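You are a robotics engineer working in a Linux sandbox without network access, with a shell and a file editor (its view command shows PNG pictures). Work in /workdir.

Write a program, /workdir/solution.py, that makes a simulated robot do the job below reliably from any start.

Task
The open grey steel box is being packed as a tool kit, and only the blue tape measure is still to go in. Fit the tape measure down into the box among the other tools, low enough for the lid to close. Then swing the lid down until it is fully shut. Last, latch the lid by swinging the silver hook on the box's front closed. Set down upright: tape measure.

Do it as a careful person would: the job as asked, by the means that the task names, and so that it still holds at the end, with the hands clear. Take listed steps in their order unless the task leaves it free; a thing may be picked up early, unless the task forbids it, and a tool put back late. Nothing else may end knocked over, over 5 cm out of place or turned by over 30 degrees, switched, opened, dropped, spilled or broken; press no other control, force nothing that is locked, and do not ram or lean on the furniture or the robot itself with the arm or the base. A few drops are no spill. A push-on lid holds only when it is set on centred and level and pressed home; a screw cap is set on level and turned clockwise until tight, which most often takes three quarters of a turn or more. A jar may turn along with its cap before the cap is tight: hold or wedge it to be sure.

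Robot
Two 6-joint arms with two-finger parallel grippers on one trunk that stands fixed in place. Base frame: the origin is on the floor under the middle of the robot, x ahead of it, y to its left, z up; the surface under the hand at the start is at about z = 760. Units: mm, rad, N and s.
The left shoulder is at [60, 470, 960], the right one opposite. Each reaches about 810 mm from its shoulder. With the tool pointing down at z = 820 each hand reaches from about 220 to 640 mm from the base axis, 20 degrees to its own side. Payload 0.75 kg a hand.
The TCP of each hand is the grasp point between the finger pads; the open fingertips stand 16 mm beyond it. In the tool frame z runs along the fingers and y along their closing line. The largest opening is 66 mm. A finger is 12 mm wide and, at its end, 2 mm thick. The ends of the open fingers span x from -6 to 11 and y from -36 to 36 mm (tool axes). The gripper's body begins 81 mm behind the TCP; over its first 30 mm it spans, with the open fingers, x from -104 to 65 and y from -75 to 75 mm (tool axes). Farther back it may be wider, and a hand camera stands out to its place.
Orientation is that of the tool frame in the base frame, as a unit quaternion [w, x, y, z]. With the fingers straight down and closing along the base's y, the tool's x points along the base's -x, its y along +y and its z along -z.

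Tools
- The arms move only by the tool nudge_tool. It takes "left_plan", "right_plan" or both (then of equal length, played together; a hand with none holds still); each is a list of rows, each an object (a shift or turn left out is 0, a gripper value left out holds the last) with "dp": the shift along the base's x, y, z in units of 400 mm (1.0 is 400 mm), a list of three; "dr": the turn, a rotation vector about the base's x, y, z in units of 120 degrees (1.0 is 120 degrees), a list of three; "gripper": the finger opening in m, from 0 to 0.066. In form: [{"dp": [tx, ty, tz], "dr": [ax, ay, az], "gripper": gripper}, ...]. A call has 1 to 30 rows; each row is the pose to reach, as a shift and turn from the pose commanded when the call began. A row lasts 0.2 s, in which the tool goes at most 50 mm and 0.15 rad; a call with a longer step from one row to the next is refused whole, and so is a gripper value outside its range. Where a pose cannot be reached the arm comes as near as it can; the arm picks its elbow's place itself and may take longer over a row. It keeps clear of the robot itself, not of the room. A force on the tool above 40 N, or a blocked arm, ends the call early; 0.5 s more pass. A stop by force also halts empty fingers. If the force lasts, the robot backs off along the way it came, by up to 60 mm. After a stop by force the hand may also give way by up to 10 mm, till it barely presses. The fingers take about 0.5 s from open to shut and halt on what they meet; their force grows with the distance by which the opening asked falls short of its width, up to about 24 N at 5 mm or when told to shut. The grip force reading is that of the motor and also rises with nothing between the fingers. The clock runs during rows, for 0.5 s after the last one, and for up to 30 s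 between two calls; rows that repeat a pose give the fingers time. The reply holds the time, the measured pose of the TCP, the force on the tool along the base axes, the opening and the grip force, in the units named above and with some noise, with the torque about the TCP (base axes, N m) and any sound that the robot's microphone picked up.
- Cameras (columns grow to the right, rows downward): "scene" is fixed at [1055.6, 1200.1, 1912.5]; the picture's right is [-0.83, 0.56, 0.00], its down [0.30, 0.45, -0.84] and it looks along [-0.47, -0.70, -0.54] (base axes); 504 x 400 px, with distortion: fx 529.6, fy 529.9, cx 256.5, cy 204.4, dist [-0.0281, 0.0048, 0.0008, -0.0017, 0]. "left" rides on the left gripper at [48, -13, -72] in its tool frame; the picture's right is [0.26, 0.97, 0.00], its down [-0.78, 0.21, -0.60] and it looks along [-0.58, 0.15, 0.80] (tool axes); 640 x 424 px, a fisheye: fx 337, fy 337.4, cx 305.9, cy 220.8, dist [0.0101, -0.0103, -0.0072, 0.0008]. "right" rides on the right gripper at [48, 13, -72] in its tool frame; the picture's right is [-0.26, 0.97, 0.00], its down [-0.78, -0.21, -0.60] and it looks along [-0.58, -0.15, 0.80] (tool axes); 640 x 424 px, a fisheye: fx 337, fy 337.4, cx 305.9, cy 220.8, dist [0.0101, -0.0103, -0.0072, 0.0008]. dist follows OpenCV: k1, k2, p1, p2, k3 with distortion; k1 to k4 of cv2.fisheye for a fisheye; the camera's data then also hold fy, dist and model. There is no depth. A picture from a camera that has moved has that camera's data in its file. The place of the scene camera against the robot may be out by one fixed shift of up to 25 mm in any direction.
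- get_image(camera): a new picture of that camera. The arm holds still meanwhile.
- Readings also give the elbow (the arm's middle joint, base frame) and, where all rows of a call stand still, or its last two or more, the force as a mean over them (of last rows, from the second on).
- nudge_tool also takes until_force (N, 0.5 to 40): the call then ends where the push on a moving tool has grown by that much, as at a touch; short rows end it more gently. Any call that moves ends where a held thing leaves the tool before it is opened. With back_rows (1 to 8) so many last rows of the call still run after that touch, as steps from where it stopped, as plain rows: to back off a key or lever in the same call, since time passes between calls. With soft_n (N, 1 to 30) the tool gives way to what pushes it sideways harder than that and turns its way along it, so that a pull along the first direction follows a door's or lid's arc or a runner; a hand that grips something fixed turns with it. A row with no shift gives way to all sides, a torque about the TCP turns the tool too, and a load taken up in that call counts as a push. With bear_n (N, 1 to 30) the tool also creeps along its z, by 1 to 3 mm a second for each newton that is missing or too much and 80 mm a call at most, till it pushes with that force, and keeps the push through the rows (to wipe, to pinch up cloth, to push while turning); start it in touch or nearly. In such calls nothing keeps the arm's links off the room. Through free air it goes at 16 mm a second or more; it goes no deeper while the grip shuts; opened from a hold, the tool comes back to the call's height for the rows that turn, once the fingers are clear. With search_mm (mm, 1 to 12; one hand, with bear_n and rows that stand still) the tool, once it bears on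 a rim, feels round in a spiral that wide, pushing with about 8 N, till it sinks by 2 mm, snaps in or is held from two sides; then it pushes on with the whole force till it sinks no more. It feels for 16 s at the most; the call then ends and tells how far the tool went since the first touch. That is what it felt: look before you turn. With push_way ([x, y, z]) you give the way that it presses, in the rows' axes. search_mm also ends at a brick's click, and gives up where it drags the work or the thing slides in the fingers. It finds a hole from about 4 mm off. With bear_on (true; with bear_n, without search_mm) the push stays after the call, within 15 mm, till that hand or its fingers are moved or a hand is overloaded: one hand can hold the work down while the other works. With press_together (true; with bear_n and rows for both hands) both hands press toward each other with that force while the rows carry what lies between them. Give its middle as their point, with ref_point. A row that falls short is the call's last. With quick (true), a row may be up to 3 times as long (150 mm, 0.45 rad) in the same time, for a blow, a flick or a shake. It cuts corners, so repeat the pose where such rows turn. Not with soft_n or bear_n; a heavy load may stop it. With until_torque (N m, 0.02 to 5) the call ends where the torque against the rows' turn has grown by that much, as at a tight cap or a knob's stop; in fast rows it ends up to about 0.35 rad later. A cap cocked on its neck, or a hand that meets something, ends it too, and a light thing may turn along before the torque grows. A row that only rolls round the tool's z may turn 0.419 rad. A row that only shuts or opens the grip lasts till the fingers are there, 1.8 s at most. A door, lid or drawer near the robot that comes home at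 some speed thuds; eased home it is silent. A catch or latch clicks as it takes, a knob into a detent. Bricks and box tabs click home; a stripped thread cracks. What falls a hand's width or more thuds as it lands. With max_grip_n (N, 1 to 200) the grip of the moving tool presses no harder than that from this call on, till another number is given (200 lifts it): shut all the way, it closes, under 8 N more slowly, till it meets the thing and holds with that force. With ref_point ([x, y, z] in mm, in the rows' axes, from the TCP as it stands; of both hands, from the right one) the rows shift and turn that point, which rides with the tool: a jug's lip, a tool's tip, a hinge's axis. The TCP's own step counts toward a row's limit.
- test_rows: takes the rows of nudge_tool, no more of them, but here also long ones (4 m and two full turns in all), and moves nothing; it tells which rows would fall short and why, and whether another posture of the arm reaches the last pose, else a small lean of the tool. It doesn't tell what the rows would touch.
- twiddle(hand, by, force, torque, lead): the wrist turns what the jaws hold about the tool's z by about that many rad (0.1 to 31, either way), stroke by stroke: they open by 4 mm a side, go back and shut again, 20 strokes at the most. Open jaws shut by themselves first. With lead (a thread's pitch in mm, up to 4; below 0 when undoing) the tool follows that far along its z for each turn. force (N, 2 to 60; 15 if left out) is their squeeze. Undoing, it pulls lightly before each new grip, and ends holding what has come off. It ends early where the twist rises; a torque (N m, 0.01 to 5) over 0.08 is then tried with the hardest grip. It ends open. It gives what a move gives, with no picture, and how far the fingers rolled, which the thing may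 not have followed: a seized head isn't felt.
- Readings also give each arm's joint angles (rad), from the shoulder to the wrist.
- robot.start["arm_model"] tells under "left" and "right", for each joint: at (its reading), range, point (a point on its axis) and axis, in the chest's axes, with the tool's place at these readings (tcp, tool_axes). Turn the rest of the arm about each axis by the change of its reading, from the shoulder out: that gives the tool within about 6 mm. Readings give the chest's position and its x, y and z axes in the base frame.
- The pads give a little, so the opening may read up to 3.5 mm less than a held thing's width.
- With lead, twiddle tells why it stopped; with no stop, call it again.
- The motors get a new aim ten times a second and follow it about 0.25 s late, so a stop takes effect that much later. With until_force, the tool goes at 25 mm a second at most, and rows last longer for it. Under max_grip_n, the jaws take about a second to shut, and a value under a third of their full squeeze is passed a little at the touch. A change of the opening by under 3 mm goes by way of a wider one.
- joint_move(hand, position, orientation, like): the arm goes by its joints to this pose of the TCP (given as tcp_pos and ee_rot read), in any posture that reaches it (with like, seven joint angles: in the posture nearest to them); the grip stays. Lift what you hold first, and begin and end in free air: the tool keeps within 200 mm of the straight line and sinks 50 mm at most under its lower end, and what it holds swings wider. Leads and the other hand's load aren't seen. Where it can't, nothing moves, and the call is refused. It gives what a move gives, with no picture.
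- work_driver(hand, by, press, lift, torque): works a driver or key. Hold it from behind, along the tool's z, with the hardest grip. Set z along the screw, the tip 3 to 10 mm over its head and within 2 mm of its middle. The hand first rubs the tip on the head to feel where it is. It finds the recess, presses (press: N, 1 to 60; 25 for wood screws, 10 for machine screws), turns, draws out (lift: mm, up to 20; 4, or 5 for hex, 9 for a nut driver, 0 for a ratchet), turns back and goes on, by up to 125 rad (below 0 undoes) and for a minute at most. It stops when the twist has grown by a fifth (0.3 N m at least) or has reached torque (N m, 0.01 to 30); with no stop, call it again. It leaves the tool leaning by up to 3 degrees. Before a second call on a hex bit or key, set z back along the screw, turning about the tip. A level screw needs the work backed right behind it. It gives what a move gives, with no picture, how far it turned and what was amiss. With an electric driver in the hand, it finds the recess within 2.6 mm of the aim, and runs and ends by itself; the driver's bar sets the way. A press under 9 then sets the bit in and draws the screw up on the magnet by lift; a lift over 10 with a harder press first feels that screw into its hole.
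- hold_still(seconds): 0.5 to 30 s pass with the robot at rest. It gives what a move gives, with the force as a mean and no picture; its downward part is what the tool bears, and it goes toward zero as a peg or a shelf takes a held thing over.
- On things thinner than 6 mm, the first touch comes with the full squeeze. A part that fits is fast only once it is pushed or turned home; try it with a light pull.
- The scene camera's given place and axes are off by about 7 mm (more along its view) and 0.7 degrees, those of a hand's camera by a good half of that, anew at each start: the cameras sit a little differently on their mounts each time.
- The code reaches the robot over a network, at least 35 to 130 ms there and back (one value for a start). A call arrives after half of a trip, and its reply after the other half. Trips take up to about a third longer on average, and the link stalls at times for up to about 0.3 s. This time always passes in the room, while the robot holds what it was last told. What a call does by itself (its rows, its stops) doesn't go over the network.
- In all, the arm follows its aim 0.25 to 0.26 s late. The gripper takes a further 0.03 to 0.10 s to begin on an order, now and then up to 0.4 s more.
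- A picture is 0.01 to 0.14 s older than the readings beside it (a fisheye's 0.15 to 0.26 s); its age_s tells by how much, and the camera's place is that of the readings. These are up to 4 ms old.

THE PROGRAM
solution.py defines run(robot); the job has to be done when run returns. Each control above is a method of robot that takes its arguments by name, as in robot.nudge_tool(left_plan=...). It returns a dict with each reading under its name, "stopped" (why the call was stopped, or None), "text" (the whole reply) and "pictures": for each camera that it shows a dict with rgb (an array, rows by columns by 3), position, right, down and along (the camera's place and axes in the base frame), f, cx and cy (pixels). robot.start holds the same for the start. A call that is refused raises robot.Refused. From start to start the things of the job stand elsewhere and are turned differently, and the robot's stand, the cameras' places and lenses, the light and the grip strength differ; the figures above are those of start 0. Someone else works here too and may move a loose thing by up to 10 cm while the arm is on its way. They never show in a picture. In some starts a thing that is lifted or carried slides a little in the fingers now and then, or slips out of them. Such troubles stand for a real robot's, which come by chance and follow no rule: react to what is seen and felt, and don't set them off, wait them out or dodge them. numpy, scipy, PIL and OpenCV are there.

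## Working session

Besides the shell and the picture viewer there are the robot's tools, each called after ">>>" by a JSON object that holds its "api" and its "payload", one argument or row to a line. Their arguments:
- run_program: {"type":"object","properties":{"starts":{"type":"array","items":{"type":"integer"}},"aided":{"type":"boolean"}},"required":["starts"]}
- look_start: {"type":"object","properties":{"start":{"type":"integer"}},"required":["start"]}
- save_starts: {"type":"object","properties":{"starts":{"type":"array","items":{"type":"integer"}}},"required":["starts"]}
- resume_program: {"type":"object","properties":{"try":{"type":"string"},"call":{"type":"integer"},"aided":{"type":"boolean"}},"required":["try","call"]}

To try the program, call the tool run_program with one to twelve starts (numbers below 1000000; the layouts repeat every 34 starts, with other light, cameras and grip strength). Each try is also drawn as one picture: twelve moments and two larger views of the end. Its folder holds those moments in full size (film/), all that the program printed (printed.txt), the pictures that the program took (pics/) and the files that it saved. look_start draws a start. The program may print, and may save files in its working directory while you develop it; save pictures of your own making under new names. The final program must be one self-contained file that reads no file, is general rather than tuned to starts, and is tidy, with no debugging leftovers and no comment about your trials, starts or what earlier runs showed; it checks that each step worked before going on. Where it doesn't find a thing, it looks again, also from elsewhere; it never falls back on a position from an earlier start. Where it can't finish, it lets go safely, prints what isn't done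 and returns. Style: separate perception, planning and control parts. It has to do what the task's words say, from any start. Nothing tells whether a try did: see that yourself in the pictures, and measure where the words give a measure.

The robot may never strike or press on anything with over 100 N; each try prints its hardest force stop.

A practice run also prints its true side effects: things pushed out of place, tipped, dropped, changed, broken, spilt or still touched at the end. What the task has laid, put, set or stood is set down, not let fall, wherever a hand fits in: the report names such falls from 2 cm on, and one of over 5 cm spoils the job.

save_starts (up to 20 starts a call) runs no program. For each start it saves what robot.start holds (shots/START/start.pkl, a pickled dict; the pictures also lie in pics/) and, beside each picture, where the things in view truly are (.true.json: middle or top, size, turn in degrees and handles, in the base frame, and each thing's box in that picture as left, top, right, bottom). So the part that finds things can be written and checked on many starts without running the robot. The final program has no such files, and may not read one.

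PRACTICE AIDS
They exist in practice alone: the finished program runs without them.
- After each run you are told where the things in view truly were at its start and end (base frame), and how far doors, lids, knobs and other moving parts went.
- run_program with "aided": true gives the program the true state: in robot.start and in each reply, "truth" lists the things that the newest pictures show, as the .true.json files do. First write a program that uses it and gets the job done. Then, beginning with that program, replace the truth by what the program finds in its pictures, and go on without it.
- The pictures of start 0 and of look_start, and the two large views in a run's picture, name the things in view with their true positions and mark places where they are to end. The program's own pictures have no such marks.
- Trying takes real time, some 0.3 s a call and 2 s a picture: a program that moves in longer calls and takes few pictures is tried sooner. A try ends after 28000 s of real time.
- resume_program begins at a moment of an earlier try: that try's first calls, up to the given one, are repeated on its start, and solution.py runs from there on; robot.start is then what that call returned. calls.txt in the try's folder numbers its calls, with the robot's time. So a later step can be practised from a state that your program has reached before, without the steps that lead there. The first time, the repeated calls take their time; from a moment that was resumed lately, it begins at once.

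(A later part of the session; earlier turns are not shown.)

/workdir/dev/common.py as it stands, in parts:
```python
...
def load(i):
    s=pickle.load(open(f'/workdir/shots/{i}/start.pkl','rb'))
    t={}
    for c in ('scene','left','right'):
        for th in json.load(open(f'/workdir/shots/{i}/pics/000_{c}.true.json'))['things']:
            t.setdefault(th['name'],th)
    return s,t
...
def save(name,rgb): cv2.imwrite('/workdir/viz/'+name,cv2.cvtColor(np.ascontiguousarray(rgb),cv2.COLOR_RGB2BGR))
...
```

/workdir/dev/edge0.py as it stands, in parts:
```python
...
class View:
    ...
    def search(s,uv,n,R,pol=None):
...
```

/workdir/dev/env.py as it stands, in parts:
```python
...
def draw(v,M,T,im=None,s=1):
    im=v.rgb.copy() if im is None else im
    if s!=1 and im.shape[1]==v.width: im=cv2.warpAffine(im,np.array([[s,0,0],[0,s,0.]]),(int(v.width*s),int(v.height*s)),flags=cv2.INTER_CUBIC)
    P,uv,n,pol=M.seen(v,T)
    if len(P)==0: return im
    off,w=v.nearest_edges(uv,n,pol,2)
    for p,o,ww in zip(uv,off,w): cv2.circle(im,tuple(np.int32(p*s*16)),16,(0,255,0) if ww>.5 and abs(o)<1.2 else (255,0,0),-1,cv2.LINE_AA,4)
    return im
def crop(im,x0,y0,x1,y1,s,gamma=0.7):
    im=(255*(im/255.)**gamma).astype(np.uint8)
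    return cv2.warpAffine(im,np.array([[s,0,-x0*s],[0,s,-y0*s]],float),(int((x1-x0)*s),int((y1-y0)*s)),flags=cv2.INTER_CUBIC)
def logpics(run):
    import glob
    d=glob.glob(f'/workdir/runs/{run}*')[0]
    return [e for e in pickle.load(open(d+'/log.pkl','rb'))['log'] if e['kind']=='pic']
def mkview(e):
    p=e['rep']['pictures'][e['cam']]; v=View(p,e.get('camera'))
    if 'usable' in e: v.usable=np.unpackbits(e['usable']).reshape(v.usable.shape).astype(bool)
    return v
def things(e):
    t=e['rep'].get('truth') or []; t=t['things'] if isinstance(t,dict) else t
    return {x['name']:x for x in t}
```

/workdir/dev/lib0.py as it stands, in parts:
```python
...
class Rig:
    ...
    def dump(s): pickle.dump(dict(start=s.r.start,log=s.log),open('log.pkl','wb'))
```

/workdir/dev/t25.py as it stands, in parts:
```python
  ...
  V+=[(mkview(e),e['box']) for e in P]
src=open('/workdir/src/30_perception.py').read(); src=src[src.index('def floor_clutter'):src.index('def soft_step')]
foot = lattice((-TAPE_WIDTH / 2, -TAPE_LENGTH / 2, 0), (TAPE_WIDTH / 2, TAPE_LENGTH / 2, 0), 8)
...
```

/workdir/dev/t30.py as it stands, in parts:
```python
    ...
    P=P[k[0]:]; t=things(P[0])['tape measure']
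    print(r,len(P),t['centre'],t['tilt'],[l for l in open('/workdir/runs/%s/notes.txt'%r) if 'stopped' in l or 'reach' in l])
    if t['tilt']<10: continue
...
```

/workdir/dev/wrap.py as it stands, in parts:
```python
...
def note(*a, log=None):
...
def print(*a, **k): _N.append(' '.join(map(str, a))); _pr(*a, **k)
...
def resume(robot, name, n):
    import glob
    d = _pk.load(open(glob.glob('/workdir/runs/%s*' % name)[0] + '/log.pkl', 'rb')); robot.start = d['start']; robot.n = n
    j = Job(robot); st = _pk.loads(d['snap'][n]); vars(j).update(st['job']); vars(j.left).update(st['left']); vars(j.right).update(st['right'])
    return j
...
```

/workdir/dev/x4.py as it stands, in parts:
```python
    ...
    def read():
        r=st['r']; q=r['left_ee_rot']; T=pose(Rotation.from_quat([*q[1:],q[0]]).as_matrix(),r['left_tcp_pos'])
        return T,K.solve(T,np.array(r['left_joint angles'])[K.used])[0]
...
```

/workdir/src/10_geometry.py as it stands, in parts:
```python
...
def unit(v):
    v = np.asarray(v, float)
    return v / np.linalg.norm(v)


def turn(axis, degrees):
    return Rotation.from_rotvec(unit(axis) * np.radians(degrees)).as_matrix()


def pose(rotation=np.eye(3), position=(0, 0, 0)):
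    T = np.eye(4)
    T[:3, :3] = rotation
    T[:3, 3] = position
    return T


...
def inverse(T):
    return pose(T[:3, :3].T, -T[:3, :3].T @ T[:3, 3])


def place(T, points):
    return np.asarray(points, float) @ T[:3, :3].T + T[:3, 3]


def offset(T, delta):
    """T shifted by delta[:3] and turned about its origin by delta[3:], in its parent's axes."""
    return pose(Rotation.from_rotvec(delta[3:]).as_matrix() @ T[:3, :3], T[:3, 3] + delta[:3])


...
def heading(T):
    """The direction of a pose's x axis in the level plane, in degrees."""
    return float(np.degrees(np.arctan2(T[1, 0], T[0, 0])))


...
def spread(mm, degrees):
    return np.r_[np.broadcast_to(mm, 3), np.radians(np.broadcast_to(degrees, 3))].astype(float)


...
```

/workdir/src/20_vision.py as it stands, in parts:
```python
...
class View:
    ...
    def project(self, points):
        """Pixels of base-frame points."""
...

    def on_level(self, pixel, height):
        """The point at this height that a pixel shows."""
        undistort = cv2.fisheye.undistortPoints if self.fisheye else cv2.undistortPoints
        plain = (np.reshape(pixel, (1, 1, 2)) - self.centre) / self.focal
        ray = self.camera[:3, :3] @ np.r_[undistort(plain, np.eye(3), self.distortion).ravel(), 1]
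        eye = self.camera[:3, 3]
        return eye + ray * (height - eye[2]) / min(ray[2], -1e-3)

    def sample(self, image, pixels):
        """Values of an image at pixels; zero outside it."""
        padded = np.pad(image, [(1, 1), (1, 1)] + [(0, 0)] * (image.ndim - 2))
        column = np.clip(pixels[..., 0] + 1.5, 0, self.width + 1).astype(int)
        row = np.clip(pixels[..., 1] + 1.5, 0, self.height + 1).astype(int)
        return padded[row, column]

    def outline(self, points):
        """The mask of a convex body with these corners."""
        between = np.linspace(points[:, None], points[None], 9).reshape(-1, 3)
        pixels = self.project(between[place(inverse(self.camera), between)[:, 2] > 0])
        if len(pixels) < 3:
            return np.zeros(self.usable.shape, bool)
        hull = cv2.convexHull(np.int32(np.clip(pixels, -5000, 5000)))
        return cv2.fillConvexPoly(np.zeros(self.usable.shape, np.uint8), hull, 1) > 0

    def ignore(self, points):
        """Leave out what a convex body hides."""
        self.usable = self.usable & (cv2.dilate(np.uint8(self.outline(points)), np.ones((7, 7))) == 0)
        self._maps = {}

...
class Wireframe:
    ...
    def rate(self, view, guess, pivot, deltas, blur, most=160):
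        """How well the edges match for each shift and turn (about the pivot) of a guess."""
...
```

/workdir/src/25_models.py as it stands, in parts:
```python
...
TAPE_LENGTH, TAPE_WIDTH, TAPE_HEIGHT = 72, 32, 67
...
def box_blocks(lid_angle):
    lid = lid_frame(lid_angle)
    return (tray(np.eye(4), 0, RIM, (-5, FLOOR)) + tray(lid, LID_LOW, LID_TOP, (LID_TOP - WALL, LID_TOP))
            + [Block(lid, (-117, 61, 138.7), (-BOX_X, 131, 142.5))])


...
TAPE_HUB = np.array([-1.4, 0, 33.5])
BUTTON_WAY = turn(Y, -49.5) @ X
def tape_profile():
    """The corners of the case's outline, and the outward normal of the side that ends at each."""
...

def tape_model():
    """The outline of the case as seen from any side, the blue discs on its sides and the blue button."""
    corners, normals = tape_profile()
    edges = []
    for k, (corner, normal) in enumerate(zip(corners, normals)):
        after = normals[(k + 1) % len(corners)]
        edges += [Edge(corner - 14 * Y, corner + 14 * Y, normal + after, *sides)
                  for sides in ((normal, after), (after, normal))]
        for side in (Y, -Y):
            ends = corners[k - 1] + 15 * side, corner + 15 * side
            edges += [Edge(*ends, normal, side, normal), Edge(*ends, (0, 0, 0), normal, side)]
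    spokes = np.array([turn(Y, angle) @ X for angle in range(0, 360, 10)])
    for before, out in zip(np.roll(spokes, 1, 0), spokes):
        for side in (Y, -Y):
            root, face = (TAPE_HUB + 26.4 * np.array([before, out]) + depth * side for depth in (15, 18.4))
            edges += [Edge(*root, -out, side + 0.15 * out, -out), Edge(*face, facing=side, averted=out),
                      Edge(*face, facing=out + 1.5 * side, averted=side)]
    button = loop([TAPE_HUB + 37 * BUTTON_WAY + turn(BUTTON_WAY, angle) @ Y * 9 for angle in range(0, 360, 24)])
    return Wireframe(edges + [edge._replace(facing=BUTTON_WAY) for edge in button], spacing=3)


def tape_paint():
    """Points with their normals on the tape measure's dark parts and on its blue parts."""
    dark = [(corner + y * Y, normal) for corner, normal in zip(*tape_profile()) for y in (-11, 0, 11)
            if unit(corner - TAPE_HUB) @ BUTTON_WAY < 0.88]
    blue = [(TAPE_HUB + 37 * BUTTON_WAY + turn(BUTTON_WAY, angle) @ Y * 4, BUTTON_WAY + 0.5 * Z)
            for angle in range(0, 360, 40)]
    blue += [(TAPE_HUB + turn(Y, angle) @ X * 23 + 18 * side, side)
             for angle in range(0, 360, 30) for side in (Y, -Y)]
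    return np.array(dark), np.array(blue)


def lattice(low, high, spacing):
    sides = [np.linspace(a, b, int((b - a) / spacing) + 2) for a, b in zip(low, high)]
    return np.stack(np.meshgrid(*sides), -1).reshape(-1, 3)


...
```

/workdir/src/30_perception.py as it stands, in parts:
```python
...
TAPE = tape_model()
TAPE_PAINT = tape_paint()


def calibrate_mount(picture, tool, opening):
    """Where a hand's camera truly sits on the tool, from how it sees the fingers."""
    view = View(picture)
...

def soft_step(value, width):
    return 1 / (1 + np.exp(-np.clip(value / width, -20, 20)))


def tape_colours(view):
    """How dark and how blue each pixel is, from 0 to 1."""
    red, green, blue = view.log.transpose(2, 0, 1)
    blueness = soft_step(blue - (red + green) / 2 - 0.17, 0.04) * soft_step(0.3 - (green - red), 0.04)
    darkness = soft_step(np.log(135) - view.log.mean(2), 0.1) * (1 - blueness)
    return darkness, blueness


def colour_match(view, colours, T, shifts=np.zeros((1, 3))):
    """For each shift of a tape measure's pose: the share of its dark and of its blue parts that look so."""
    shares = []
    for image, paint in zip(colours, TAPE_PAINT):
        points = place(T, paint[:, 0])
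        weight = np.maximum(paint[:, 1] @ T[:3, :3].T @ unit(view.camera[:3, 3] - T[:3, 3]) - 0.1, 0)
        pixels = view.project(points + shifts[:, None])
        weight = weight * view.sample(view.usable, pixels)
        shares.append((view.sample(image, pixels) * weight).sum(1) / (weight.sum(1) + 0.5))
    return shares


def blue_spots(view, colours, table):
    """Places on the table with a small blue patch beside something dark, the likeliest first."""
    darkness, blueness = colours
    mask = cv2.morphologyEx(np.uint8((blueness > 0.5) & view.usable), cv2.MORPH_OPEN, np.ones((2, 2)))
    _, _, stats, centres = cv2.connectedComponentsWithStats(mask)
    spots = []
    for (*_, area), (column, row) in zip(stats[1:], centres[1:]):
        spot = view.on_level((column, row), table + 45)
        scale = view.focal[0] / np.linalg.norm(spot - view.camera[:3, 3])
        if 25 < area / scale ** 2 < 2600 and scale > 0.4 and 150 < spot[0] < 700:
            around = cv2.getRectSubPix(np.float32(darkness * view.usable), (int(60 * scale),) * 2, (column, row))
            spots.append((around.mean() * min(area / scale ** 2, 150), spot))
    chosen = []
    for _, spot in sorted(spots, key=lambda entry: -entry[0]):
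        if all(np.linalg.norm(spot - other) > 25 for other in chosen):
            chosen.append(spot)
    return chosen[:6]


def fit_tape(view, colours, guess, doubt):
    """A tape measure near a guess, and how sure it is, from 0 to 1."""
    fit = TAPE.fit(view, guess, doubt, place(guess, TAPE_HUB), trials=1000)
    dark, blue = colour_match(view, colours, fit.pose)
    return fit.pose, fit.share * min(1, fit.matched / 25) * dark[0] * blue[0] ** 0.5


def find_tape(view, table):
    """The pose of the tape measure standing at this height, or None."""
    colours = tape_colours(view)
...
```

View /workdir/viz/a.png

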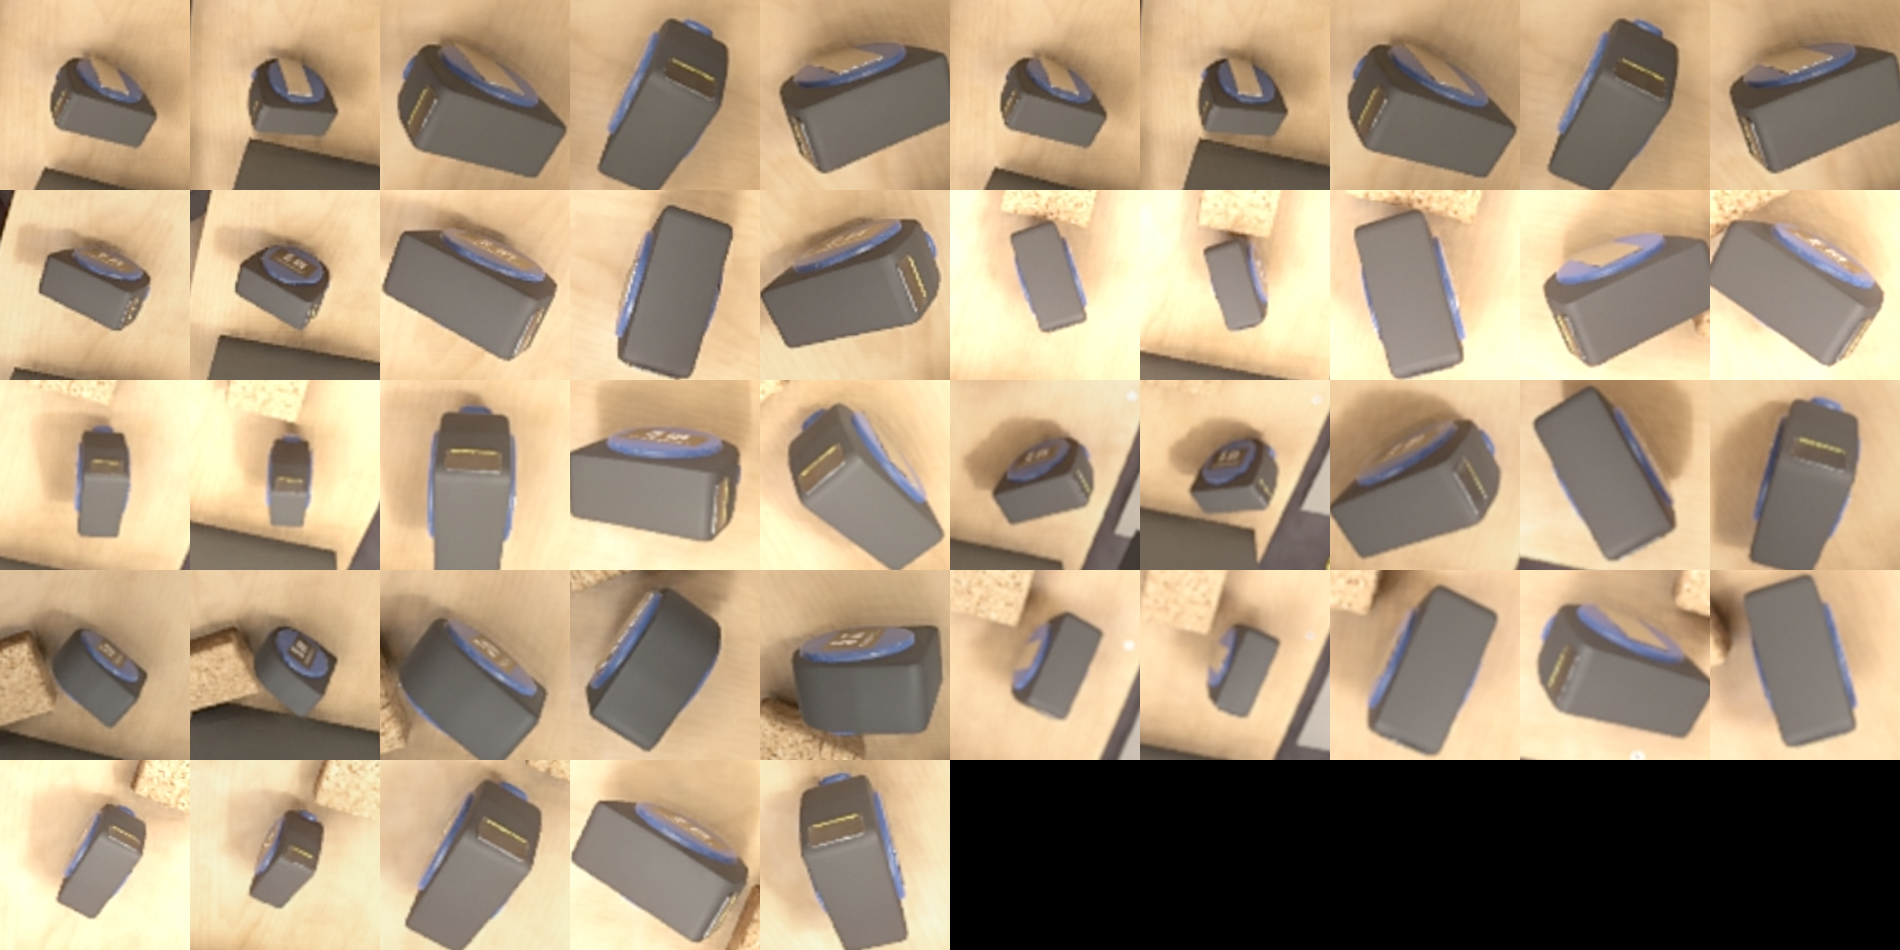

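```bash
cd /workdir; cp -r src src_v1; sed -i "s|    d=glob.glob(f'/workdir/runs/{run}\*')\[0\]|    d=sorted(glob.glob(f'/workdir/runs/{run}*'))[0]|" dev/env.py; sed -i "s|glob.glob('/workdir/runs/%s\*' % name)\[0\]|sorted(glob.glob('/workdir/runs/%s*' % name))[0]|" dev/wrap.py; python3 - <<'E'
def sub(f,a,b,n=1):
    s=open(f).read(); assert s.count(a)>=1,(f,a); open(f,'w').write(s.replace(a,b) if n==0 else s.replace(a,b,n))
def cut(f,a,b,new):
    s=open(f).read(); i=s.index(a); j=s.index(b,i) if b else len(s); open(f,'w').write(s[:i]+new+s[j:])
sub('src/10_geometry.py','''def pose(rotation''','''def between(a, b):
    """The angle between two directions, in degrees."""
    return float(np.degrees(np.arccos(np.clip(unit(a) @ unit(b), -1, 1))))


def toward(a, b, limit=180):
    """The least turn that takes one direction to another, or as much of it as the limit allows."""
    return turn(np.cross(a, b) + 1e-9, min(between(a, b), limit))


def pose(rotation''')
cut('src/20_vision.py','''        padded = np.pad''','''    def outline''','''        column, row = np.moveaxis(np.floor(pixels + 0.5).astype(int), -1, 0)
        inside = (column >= 0) & (column < self.width) & (row >= 0) & (row < self.height)
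        return image[row * inside, column * inside] * inside

''')
cut('src/20_vision.py','''    def on_level''','''    def sample''','')
sub('src/25_models.py','''def tape_model():
    """The outline of the case as seen from any side, the blue discs on its sides and the blue button."""
    corners, normals = tape_profile()
    edges = []
    for k, (corner, normal) in enumerate(zip(corners, normals)):
        after = normals[(k + 1) % len(corners)]
''','''TAPE_CORNERS, TAPE_NORMALS = tape_profile()
TAPE_HULL = np.vstack([TAPE_CORNERS - TAPE_WIDTH / 2 * Y, TAPE_CORNERS + TAPE_WIDTH / 2 * Y])


class Case(NamedTuple):
    """The tape measure as an obstacle."""
    frame: np.ndarray

    def distance(self, points):
        p = place(inverse(self.frame), points)
        beyond = p @ TAPE_NORMALS.T - (TAPE_CORNERS * TAPE_NORMALS).sum(1)
        return np.maximum(beyond.max(-1), np.abs(p[..., 1]) - TAPE_WIDTH / 2 - 1)


def resting(rotation, point):
    """The pose in which the tape measure, turned so, rests on a point's level with its hub over that point."""
    hub = point - ((TAPE_HULL - TAPE_HUB) @ rotation[2]).min() * Z
    return pose(rotation, hub - rotation @ TAPE_HUB)


def is_upright(tape):
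    return between(tape[:3, 2], Z) < 12


def settled(tape):
    """A pose that is nearly upright, flat or on edge, made exactly so."""
    R, hub = tape[:3, :3], place(tape, TAPE_HUB)
    for up in (Z, Y, -Y, R[2] * (1, 0, 1)):
        if between(R @ up, Z) < 12:
            R = toward(R @ up, Z) @ R
            break
    return pose(R, hub - R @ TAPE_HUB)


def tape_model():
    """The outline of the case as seen from any side, the blue discs on its sides and the blue button."""
    edges = []
    for k, (corner, normal) in enumerate(zip(TAPE_CORNERS, TAPE_NORMALS)):
        after = TAPE_NORMALS[(k + 1) % len(TAPE_NORMALS)]
''')
sub('src/25_models.py','corners[k - 1] + 15 * side','TAPE_CORNERS[k - 1] + 15 * side')
cut('src/25_models.py','def tape_paint','def lattice','''def tape_paint():
    """Points with their normals on the tape measure's dark parts and on its blue parts."""
    dark = [(corner + y * Y, normal) for corner, normal in zip(TAPE_CORNERS, TAPE_NORMALS) for y in (-11, 0, 11)
            if unit(corner - TAPE_HUB) @ BUTTON_WAY < 0.88]
    dark += [((x, y, 0), -Z) for x in range(-28, 29, 8) for y in (-11, 0, 11)]
    dark += [(np.array([x, 0, 6]) + 15 * side, side) for x in range(-30, 31, 6) for side in (Y, -Y) if abs(x) > 10]
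    blue = [(TAPE_HUB + 37 * BUTTON_WAY + turn(BUTTON_WAY, angle) @ Y * 4, BUTTON_WAY)
            for angle in range(0, 360, 40)]
    for out, side in product([turn(Y, angle) @ X for angle in range(0, 360, 30)], (Y, -Y)):
        blue += [(TAPE_HUB + 25 * out + 17 * side, unit(side + 0.7 * out))]
    return np.array(dark), np.array(blue)


''')
cut('src/30_perception.py','def colour_match',None,'''def colour_match(view, colours, T, shifts=np.zeros((1, 3))):
    """For each shift of a tape measure's pose: how well its dark and its blue parts match, from 0 to 1."""
    shares = []
    for image, paint in zip(colours, TAPE_PAINT):
        weight = paint[:, 1] @ T[:3, :3].T @ unit(view.camera[:3, 3] - T[:3, 3]) - 0.1
        pixels = view.project(place(T, paint[weight > 0, 0]) + shifts[:, None])
        weight = weight[weight > 0] * view.sample(view.usable, pixels)
        shares.append((view.sample(image, pixels) * weight).sum(1) / (weight.sum(1) + 0.5))
    return shares[0] * shares[1] ** 0.5


def likely_spots(view, colours, level):
    """Places on this level with something blue beside something dark."""
    cell = 3
    xs, ys = np.arange(150, 700, cell), np.arange(-350, 850, cell)
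    grid = np.stack(np.broadcast_arrays(xs[:, None], ys[None], level + 45), -1)
    pixels = view.project(grid)
    near = np.linalg.norm(grid - view.camera[:3, 3], axis=-1) < 650
    darkness, blueness = (np.float32(near * view.sample(image * view.usable, pixels)) for image in colours)

    def around(image, radius):
        return cv2.GaussianBlur(image, (0, 0), radius / cell)

    blue = around(blueness, 12)
    merit = around(darkness, 15) * blue / (blue + 0.05) * (1.2 - around(darkness + blueness, 45))
    peaks = (merit == cv2.dilate(merit, np.ones((15, 15)))) & (merit > 0.02)
    return grid[peaks][np.argsort(-merit[peaks])[:4]] - 45 * Z


def fit_tape(view, colours, guess, doubt):
    """A tape measure near a guess, and how sure it is, from 0 to 1."""
    fit = TAPE.fit(view, guess, doubt, place(guess, TAPE_HUB), trials=1000)
    return fit.pose, fit.share * min(1, fit.matched / 25) * colour_match(view, colours, fit.pose)[0]


def find_tape(view, level, attitudes):
    """The likeliest pose of the tape measure at rest on this level, and how sure it is."""
    colours = tape_colours(view)
    shifts = lattice((-24, -24, 0), (24, 24, 0), 4)[::2]
    guesses = []
    for spot, rotation in product(likely_spots(view, colours, level), attitudes):
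        guess = resting(rotation, spot)
        match = colour_match(view, colours, guess, shifts)
        best = np.argsort(-match)[:30]
        deltas = np.c_[shifts[best], np.zeros((30, 3))]
        merit = match[best] * (10 + np.maximum(TAPE.rate(view, guess, spot, deltas, 2, most=80), 0))
        guesses.append((merit.max(), offset(guess, deltas[merit.argmax()])))
    guesses.sort(key=lambda entry: -entry[0])
    fits = []
    for _, guess in guesses[:4 + len(attitudes) // 50]:
        if not is_upright(guess):
            guess = settled(fit_tape(view, colours, guess, spread((4, 4, 2), 8))[0])
        fits.append(fit_tape(view, colours, guess, spread((4, 4, 2), (1, 1, 7))))
    found, sureness = max(fits, key=lambda fit: fit[1], default=(np.eye(4), 0))
    note('find_tape', found, between(found[:3, 2], Z), sureness)
    return settled(found), sureness


def track_tape(view, guess, doubt):
    """The tape measure where it is expected, or None."""
    found, sureness = fit_tape(view, tape_colours(view), guess, doubt)
    note('track', found, sureness)
    return found if sureness > 0.27 else None
''')
sub('src/30_perception.py','''TAPE_PAINT = tape_paint()
''','''TAPE_PAINT = tape_paint()
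STANDING = [turn(Z, yaw) for yaw in range(0, 360, 15)]
ANY_ATTITUDE = [yaw @ attitude for yaw in STANDING
                for attitude in [turn(X, 90), turn(X, -90)] + [turn(Y, k * 360 / 14) for k in range(14)]]
''')
sub('src/30_perception.py','''def soft_step''','''def without_box(view, box, lid_angle, above=0):
    """The view less what the box's walls above this height and its lid cover."""
    rest = copy(view)
    for block in box_blocks(lid_angle):
        corners = place(block.frame, list(product(*zip(block.low, block.high))))
        if corners[:, 2].max() > above:
            rest.ignore(place(box, np.maximum(corners, (-np.inf, -np.inf, above))))
    return rest


def soft_step''')
E
cd dev; cat > t31.py <<'E'
from env import *
from multiprocessing import Pool
cv2.setNumThreads(1)
def cases():
    C=[]
    for r in sorted(glob.glob('/workdir/runs/01[6789]_*'))+sorted(glob.glob('/workdir/runs/02[2-9]_*')):
        r=r.split('/')[-1]
        for i,e in enumerate(logpics(r)):
            t=things(e).get('tape measure')
            if e['cam']=='left' and 'box' in e and e['opening']>60 and e['lid']>100 and e['tool'][2,3]>920: C.append((r,e,t))
    return C
def work(a):
    r,e,t,att=a; v=mkview(e); t0=time.time()
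    T,s=find_tape(without_box(v,e['box'],105,70),e['box'][2,3]+1,ANY_ATTITUDE if att else STANDING)
    if t is None: return r,e['n'],att,None,s,0,0,0,time.time()-t0,T
    d=np.linalg.norm(place(T,(0,0,33.5))-t['centre']); dy=(heading(T)-t['yaw']+180)%360-180
    return r,e['n'],att,t['tilt'],s,d,between(T[:3,2],Z)-t['tilt'],dy,time.time()-t0,T
if __name__=='__main__':
    C=cases(); print(len(C)); mode=sys.argv[1]
    if mode=='up': J=[(r,e,t,0) for r,e,t in C if r<'02']
    if mode=='fallen': J=[(r,e,t,1) for r,e,t in C if t and t['tilt']>10]
    if mode=='any': J=[(r,e,t,1) for r,e,t in C if not (t and t['tilt']>10)][::3]
    with Pool(int(sys.argv[2])) as p: R=p.map(work,J,1)
    pickle.dump(R,open('/tmp/R_%s.pkl'%mode,'wb'))
    good=[x for x in R if x[3] is not None and x[5]<20 and abs(x[6])<15 and (abs(x[7])<15 or 95<x[3]<110)]
    print('good',len(good),np.round(sorted(x[4] for x in good),2)); print('time',np.mean([x[8] for x in R]))
    print('absent',np.round(sorted(x[4] for x in R if x[3] is None),2))
    for x in R:
        if x[3] is not None and not any(x is g for g in good) and (x[4]>.15 or mode=='fallen'): print(x[0],x[1],'tilt',x[3],'s %.2f d %.0f dtilt %.0f dyaw %.0f'%x[4:8])
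    print('missed',[(x[0][4:],x[1]) for x in R if x[3] is not None and x[4]<=.15 and x[3]<10])
E
nproc; OMP_NUM_THREADS=1 OPENBLAS_NUM_THREADS=1 python3 t31.py up $(nproc); OMP_NUM_THREADS=1 OPENBLAS_NUM_THREADS=1 python3 t31.py fallen $(nproc)
```

```text
2
236
good 97 [0.11 0.18 0.2  0.24 0.24 0.25 0.26 0.26 0.27 0.27 0.28 0.28 0.3  0.3  0.3  0.3  0.32 0.32 0.33 0.33 0.33 0.34 0.34 0.34 0.34 0.34 0.35 0.35 0.35 0.36 0.36 0.36 0.36
 0.37 0.38 0.4  0.4  0.4  0.41 0.41 0.41 0.41 0.42 0.42 0.42 0.42 0.42 0.42 0.43 0.43 0.43 0.43 0.43 0.43 0.43 0.44 0.44 0.44 0.45 0.45 0.46 0.46 0.46 0.47 0.47 0.47
 0.47 0.47 0.48 0.48 0.48 0.49 0.49 0.49 0.49 0.5  0.5  0.5  0.5  0.5  0.51 0.51 0.51 0.52 0.52 0.52 0.53 0.54 0.54 0.54 0.55 0.55 0.55 0.56 0.56 0.56 0.66]
time 1.9936298316433316
absent []
016_start25 49 tilt 1 s 0.16 d 19 dtilt -1 dyaw -75
017_start6 4 tilt 1 s 0.20 d 32 dtilt -1 dyaw -77
019_start52 32 tilt 90 s 0.18 d 31 dtilt -90 dyaw -113
019_start58 46 tilt 1 s 0.20 d 12 dtilt -1 dyaw 156
019_start60 26 tilt 156 s 0.22 d 4 dtilt -156 dyaw 177
missed [('start0', 4), ('start25', 4), ('start25', 51), ('start28', 4), ('start5', 4), ('start0', 4), ('start0', 60), ('start1', 4), ('start1', 54), ('start14', 4), ('start2', 4), ('start25', 4), ('start25', 49), ('start28', 4), ('start5', 4), ('start6', 50), ('start6', 52), ('start37', 4), ('start37', 7), ('start37', 10), ('start37', 13), ('start38', 4), ('start41', 4), ('start42', 4), ('start43', 4), ('start43', 6), ('start44', 4), ('start45', 4), ('start46', 4), ('start47', 4), ('start49', 4), ('start50', 4), ('start51', 4), ('start51', 7), ('start51', 10), ('start51', 13), ('start52', 4), ('start54', 4), ('start54', 46), ('start55', 4), ('start56', 4), ('start57', 4), ('start57', 46), ('start58', 4), ('start61', 4), ('start61',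 63), ('start62', 4), ('start62', 45), ('start63', 4), ('start63', 45), ('start64', 4), ('start64', 48), ('start64', 50), ('start65', 4)]
236
good 48 [0.15 0.18 0.19 0.19 0.2  0.23 0.26 0.26 0.27 0.29 0.3  0.33 0.33 0.34 0.34 0.35 0.35 0.35 0.38 0.38 0.38 0.39 0.39 0.4  0.4  0.4  0.41 0.41 0.42 0.43 0.44 0.44 0.45
 0.45 0.47 0.47 0.48 0.48 0.48 0.49 0.5  0.53 0.55 0.56 0.57 0.58 0.61 0.64]
time 11.168365495855157
absent []
017_start28 27 tilt 90 s 0.12 d 39 dtilt -62 dyaw -179
017_start28 31 tilt 90 s 0.09 d 364 dtilt -61 dyaw -46
017_start28 33 tilt 90 s 0.11 d 42 dtilt -66 dyaw -147
022_start19 29 tilt 155 s 0.36 d 4 dtilt 23 dyaw 180
022_start2 23 tilt 155 s 0.14 d 14 dtilt 21 dyaw 180
022_start3 22 tilt 155 s 0.11 d 194 dtilt -81 dyaw -101
022_start3 24 tilt 155 s 0.21 d 4 dtilt -1 dyaw -179
missed []
```

```bash
cd /workdir/dev; cat > t32.py <<'E'
from t31 import *
import re
C={(r,e['n']):(e,t) for r,e,t in cases()}
def parts(v,T):
    col=tape_colours(v); out=[]
    for image, paint in zip(col, TAPE_PAINT):
        w = paint[:, 1] @ T[:3, :3].T @ unit(v.camera[:3, 3] - T[:3, 3]) - 0.1
        px = v.project(place(T, paint[w > 0, 0])); w = w[w > 0] * v.sample(v.usable, px)
        out+=[(v.sample(image, px) * w).sum() / (w.sum() + 0.5), w.sum()]
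    f=TAPE.fit(v,T,spread(1,1),place(T,TAPE_HUB),trials=300)
    return 'share %.2f matched %3d dark %.2f (%2.0f) blue %.2f (%.1f)'%(f.share,f.matched,*out)
ims=[]
for mode in ('up','fallen'):
  for x in pickle.load(open('/tmp/R_%s.pkl'%mode,'rb')):
    e,t=C[x[0],x[1]]; N=open('/workdir/runs/%s/notes.txt'%x[0]).read()
    m=re.search(r'\n%d: find_tape .* (\S+)\n'%x[1],N)
    if mode=='up' and (not m or t['tilt']>10): continue
    if x[4]<.27:
        v=without_box(mkview(e),e['box'],105,70)
        print(len(ims),x[0],x[1],x[3],'old',m and m.group(1),'new %.2f d %.0f dy %.0f'%(x[4],x[5],x[7]),parts(v,x[9]))
        c=v.project(np.array(t['centre'])); im=draw(v,TAPE,x[9],s=2); im=crop(im,2*c[0]-120,2*c[1]-120,2*c[0]+120,2*c[1]+120,1,0.8)[:236,:236].copy()
        ims.append(cv2.putText(im,str(len(ims)),(3,16),0,.6,(255,0,255),2))
ims+=[ims[0]*0]*(-len(ims)%8)
save('a.png',np.vstack([np.hstack(ims[i:i+8]) for i in range(0,len(ims),8)]))
E
python3 t32.py
```

```text
0 017_start2 6 1 old 0.21 new 0.24 d 11 dy 1 share 0.78 matched 113 dark 0.35 (22) blue 0.77 (9.4)
1 017_start25 44 1 old 0.31 new 0.26 d 6 dy -1 share 0.62 matched  67 dark 0.45 (16) blue 0.85 (10.4)
2 017_start28 6 1 old 0.29 new 0.26 d 5 dy -0 share 0.70 matched  92 dark 0.42 (19) blue 0.76 (10.4)
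3 018_start43 6 1 old 0 new 0.03 d 426 dy -77 share 0.15 matched  20 dark 0.63 (17) blue 0.15 (11.0)
4 017_start28 25 90 old 0.06 new 0.27 d 5 dy -3 share 0.71 matched  73 dark 0.45 ( 9) blue 0.70 (8.8)
5 017_start28 27 90 old 0.04 new 0.12 d 39 dy -179 share 0.48 matched  71 dark 0.43 (22) blue 0.33 (9.1)
6 017_start28 31 90 old 0.08 new 0.09 d 364 dy -46 share 0.29 matched  35 dark 0.76 (12) blue 0.18 (9.8)
7 017_start28 33 90 old 0.10 new 0.11 d 42 dy -147 share 0.41 matched  58 dark 0.37 (26) blue 0.52 (7.7)
8 019_start60 24 156 old 0.12 new 0.18 d 5 dy 0 share 0.65 matched  74 dark 0.97 (22) blue 0.08 (5.9)
9 019_start60 30 156 old 0.13 new 0.23 d 4 dy 5 share 0.71 matched  74 dark 0.97 (18) blue 0.11 (6.5)
10 022_start2 23 155 old None new 0.14 d 14 dy 180 share 0.57 matched  70 dark 0.54 (27) blue 0.21 (3.2)
11 022_start2 25 155 old None new 0.15 d 12 dy -1 share 0.63 matched  75 dark 0.44 (28) blue 0.29 (3.4)
12 022_start2 27 155 old None new 0.19 d 10 dy -1 share 0.57 matched  62 dark 0.50 (27) blue 0.44 (3.3)
13 022_start2 31 155 old None new 0.26 d 2 dy 1 share 0.68 matched  83 dark 0.48 (27) blue 0.65 (3.5)
14 022_start3 20 155 old None new 0.19 d 4 dy -0 share 0.69 matched  87 dark 0.69 (24) blue 0.15 (3.3)
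15 022_start3 22 155 old None new 0.11 d 194 dy -101 share 0.19 matched  22 dark 0.93 (15) blue 0.36 (11.1)
16 022_start3 24 155 old None new 0.21 d 4 dy -179 share 0.61 matched  84 dark 0.67 (27) blue 0.25 (3.2)
17 022_start6 21 155 old None new 0.20 d 6 dy -0 share 0.69 matched  86 dark 0.53 (26) blue 0.29 (3.3)
18 022_start6 23 155 old None new 0.26 d 4 dy 0 share 0.76 matched  95 dark 0.83 (23) blue 0.16 (3.7)
```

View /workdir/viz/a.png

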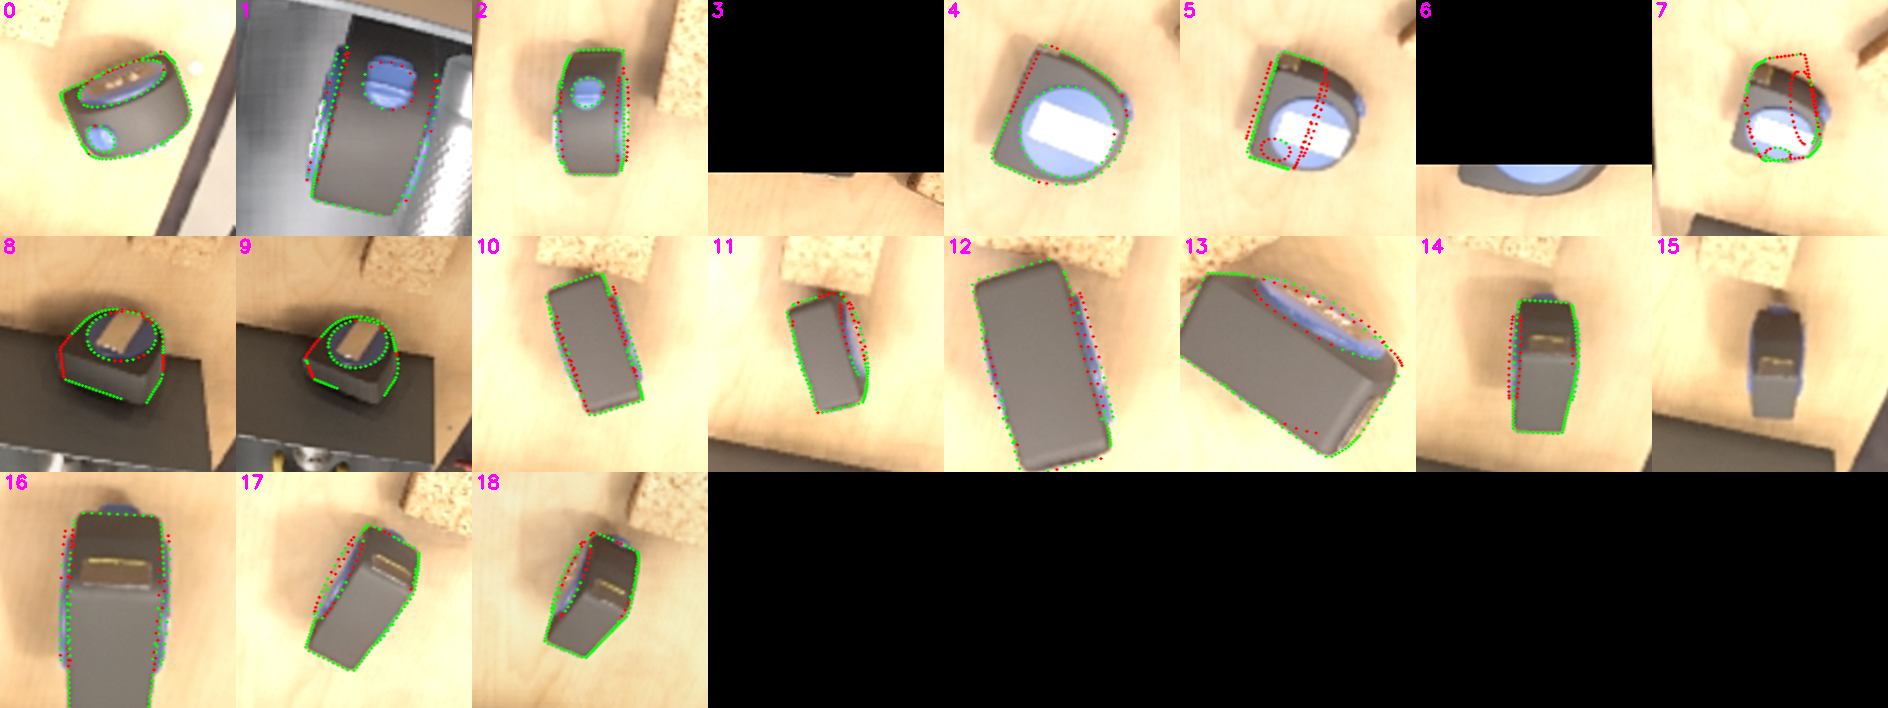

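```bash
cd /workdir; cat > dev/ed.py <<'E'
def sub(f,a,b,n=1):
    f='/workdir/src/'+f; s=open(f).read(); assert s.count(a)>=1,(f,a); open(f,'w').write(s.replace(a,b) if n==0 else s.replace(a,b,n))
def cut(f,a,b,new):
    f='/workdir/src/'+f; s=open(f).read(); i=s.index(a); j=s.index(b,i) if b else len(s); open(f,'w').write(s[:i]+new+s[j:])
G,V,M,P,L,C,T='10_geometry.py','20_vision.py','25_models.py','30_perception.py','40_planning.py','50_control.py','60_task.py'
E
cd dev; python3 - <<'E'
from ed import *
cut(P,'def tape_colours','def colour_match','''def tape_colours(view):
    """How dark and how blue each pixel is for this picture's light, from 0 to 1."""
    red, green, blue = view.log.transpose(2, 0, 1)
    brightness, tint = view.log.mean(2), blue - (red + green) / 2
    cast = np.median(tint[brightness < np.percentile(brightness, 30)])
    blueness = soft_step(tint - cast - 0.2, 0.04) * soft_step(0.3 - (green - red), 0.04)
    darkness = soft_step(max(np.percentile(brightness, 90) - 0.35, np.log(135)) - brightness, 0.07) * (1 - blueness)
    return darkness, blueness


''')
s=open('t31.py').read()
s=s.replace("J=[(r,e,t,0) for r,e,t in C if r<'02']","J=[(r,e,t,0) for r,e,t in C if r<'02' and (e['n']==4 or '%d: find_tape'%e['n'] in open('/workdir/runs/%s/notes.txt'%r).read())]")
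s=s.replace("x[3]<10])","x[3]<10 and x[1]!=4]); print('bad',np.round(sorted(x[4] for x in R if not any(x is g for g in good))[-20:],2))")
open('t31.py','w').write(s)
E
export OMP_NUM_THREADS=1 OPENBLAS_NUM_THREADS=1; python3 t31.py up 2; python3 t31.py fallen 2
```

```text
236
good 66 [0.3  0.36 0.37 0.37 0.4  0.42 0.42 0.43 0.43 0.44 0.44 0.44 0.45 0.45 0.46 0.46 0.47 0.47 0.48 0.48 0.48 0.49 0.49 0.49 0.5  0.5  0.51 0.51 0.51 0.51 0.52 0.52 0.52
 0.52 0.52 0.52 0.53 0.53 0.53 0.53 0.54 0.54 0.54 0.55 0.55 0.55 0.56 0.56 0.57 0.58 0.59 0.6  0.6  0.61 0.62 0.62 0.62 0.62 0.64 0.64 0.66 0.66 0.66 0.66 0.67 0.68]
time 2.066150328692268
absent []
017_start28 33 tilt 90 s 0.16 d 26 dtilt -90 dyaw -0
019_start52 30 tilt 90 s 0.17 d 19 dtilt -90 dyaw 99
019_start52 32 tilt 90 s 0.19 d 33 dtilt -90 dyaw -119
019_start60 22 tilt 156 s 0.19 d 4 dtilt -156 dyaw -2
019_start60 24 tilt 156 s 0.19 d 9 dtilt -156 dyaw -5
019_start60 26 tilt 156 s 0.33 d 7 dtilt -156 dyaw 175
019_start60 28 tilt 156 s 0.20 d 7 dtilt -156 dyaw -1
019_start60 30 tilt 156 s 0.22 d 3 dtilt -156 dyaw 177
missed [('start25', 44), ('start41', 6), ('start43', 6)]
bad [0.1  0.1  0.1  0.1  0.11 0.12 0.12 0.13 0.13 0.14 0.14 0.15 0.16 0.17 0.19 0.19 0.19 0.2  0.22 0.33]
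236
good 45 [0.37 0.4  0.42 0.43 0.44 0.44 0.45 0.46 0.46 0.47 0.48 0.48 0.49 0.5  0.5  0.51 0.51 0.51 0.52 0.52 0.52 0.52 0.53 0.53 0.53 0.54 0.54 0.54 0.56 0.56 0.56 0.57 0.57
 0.57 0.58 0.58 0.58 0.59 0.6  0.61 0.61 0.62 0.65 0.68 0.72]
time 11.209180238030173
absent []
017_start28 27 tilt 90 s 0.25 d 37 dtilt -57 dyaw 179
017_start28 31 tilt 90 s 0.13 d 365 dtilt -64 dyaw -45
017_start28 33 tilt 90 s 0.19 d 43 dtilt -66 dyaw -147
019_start52 26 tilt 90 s 0.18 d 41 dtilt -59 dyaw -8
022_start19 29 tilt 155 s 0.44 d 6 dtilt 0 dyaw 180
022_start2 23 tilt 155 s 0.38 d 9 dtilt 0 dyaw -180
022_start2 27 tilt 155 s 0.42 d 10 dtilt 0 dyaw 179
022_start3 22 tilt 155 s 0.13 d 247 dtilt -100 dyaw 50
022_start3 24 tilt 155 s 0.38 d 4 dtilt -1 dyaw -179
022_start5 34 tilt 155 s 0.52 d 1 dtilt 1 dyaw 179
missed []
bad [0.13 0.13 0.18 0.19 0.25 0.38 0.38 0.42 0.44 0.52]
```

```bash
cd /workdir/dev; python3 - <<'E'
from ed import *
sub(P,'''    blue = around(blueness, 12)
    merit = around(darkness, 15) * blue / (blue + 0.05) * (1.2 - around(darkness + blueness, 45))
''','''    blue, body = around(blueness, 15), darkness + blueness
    merit = around(body, 15) * blue / (blue + 0.02) * (1.2 - around(body, 45))
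''')
sub(P,'lattice((-24, -24, 0), (24, 24, 0), 4)[::2]','lattice((-32, -32, 0), (32, 32, 0), 4)[::2]')
E
cat > t33.py <<'E'
from t31 import *
ims=[]
for r,e,t in cases():
    N=open('/workdir/runs/%s/notes.txt'%r).read()
    if not(t['tilt']>10 or '%d: find_tape'%e['n'] in N): continue
    v=without_box(mkview(e),e['box'],105,70); c=v.project(np.array(t['centre']))
    if not (10<c[0]<630 and 10<c[1]<414): continue
    col=tape_colours(v); S=likely_spots(v,col,761); d=np.abs(S[:,:2]-t['centre'][:2]).max(1) if len(S) else np.array([99])
    if d.min()>24 or d.argmin()>1:
        print(r,e['n'],t['tilt'],d.round())
        im=np.uint8(np.dstack([col[0],v.usable*.3,col[1]])*255).copy()
        for s in S: cv2.circle(im,tuple(np.int32(v.project(s+45*Z))),6,(0,255,0),2)
        cv2.circle(im,tuple(np.int32(c)),3,(255,255,255),-1)
        ims.append(cv2.resize(np.vstack([v.rgb,im]),None,fx=.6,fy=.6))
ims=ims[:10]; ims+=[ims[0]*0]*(-len(ims)%5)
save('a.png',np.vstack([np.hstack(ims[i:i+5]) for i in range(0,len(ims),5)]))
E
python3 t33.py
```

```text
017_start0 55 1 [ 27. 122. 318. 138.]
017_start25 44 1 [129. 357.  12. 132.]
017_start28 27 90 [ 38. 253. 286. 164.]
017_start28 29 90 [ 35. 295. 385. 322.]
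017_start28 33 90 [ 47. 256. 143. 236.]
017_start5 37 1 [ 28. 119. 116. 158.]
018_start43 40 1 [239. 113.  22. 299.]
018_start44 42 1 [238. 115.  25. 296.]
018_start50 42 1 [117. 264.  22. 114.]
019_start52 24 90 [ 33. 193. 336. 321.]
019_start52 26 90 [ 33. 298. 207. 267.]
019_start52 30 90 [ 30. 459. 190. 363.]
019_start52 32 90 [ 51. 273. 277. 279.]
019_start54 41 1 [ 26. 118. 256. 309.]
019_start55 41 1 [ 26. 118. 256. 312.]
019_start56 39 1 [ 26. 125. 257. 136.]
019_start60 26 156 [313.  33. 356. 191.]
019_start61 58 1 [123.  27. 315. 315.]
019_start62 41 1 [118.  36. 138. 303.]
019_start63 40 1 [271. 130.  28. 127.]
019_start64 43 1 [236. 116.  25. 132.]
022_start3 20 155 [213. 351.   6. 366.]
022_start3 22 155 [195. 240. 240. 240.]
022_start3 24 155 [246. 234. 240.   6.]
022_start3 28 155 [495. 234.   6. 240.]
022_start37 31 155 [484. 208.  11. 259.]
022_start41 23 103 [ 31. 221. 196. 215.]
022_start5 34 155 [243. 495. 276.   6.]
022_start6 29 155 [502. 319.   6. 303.]
```

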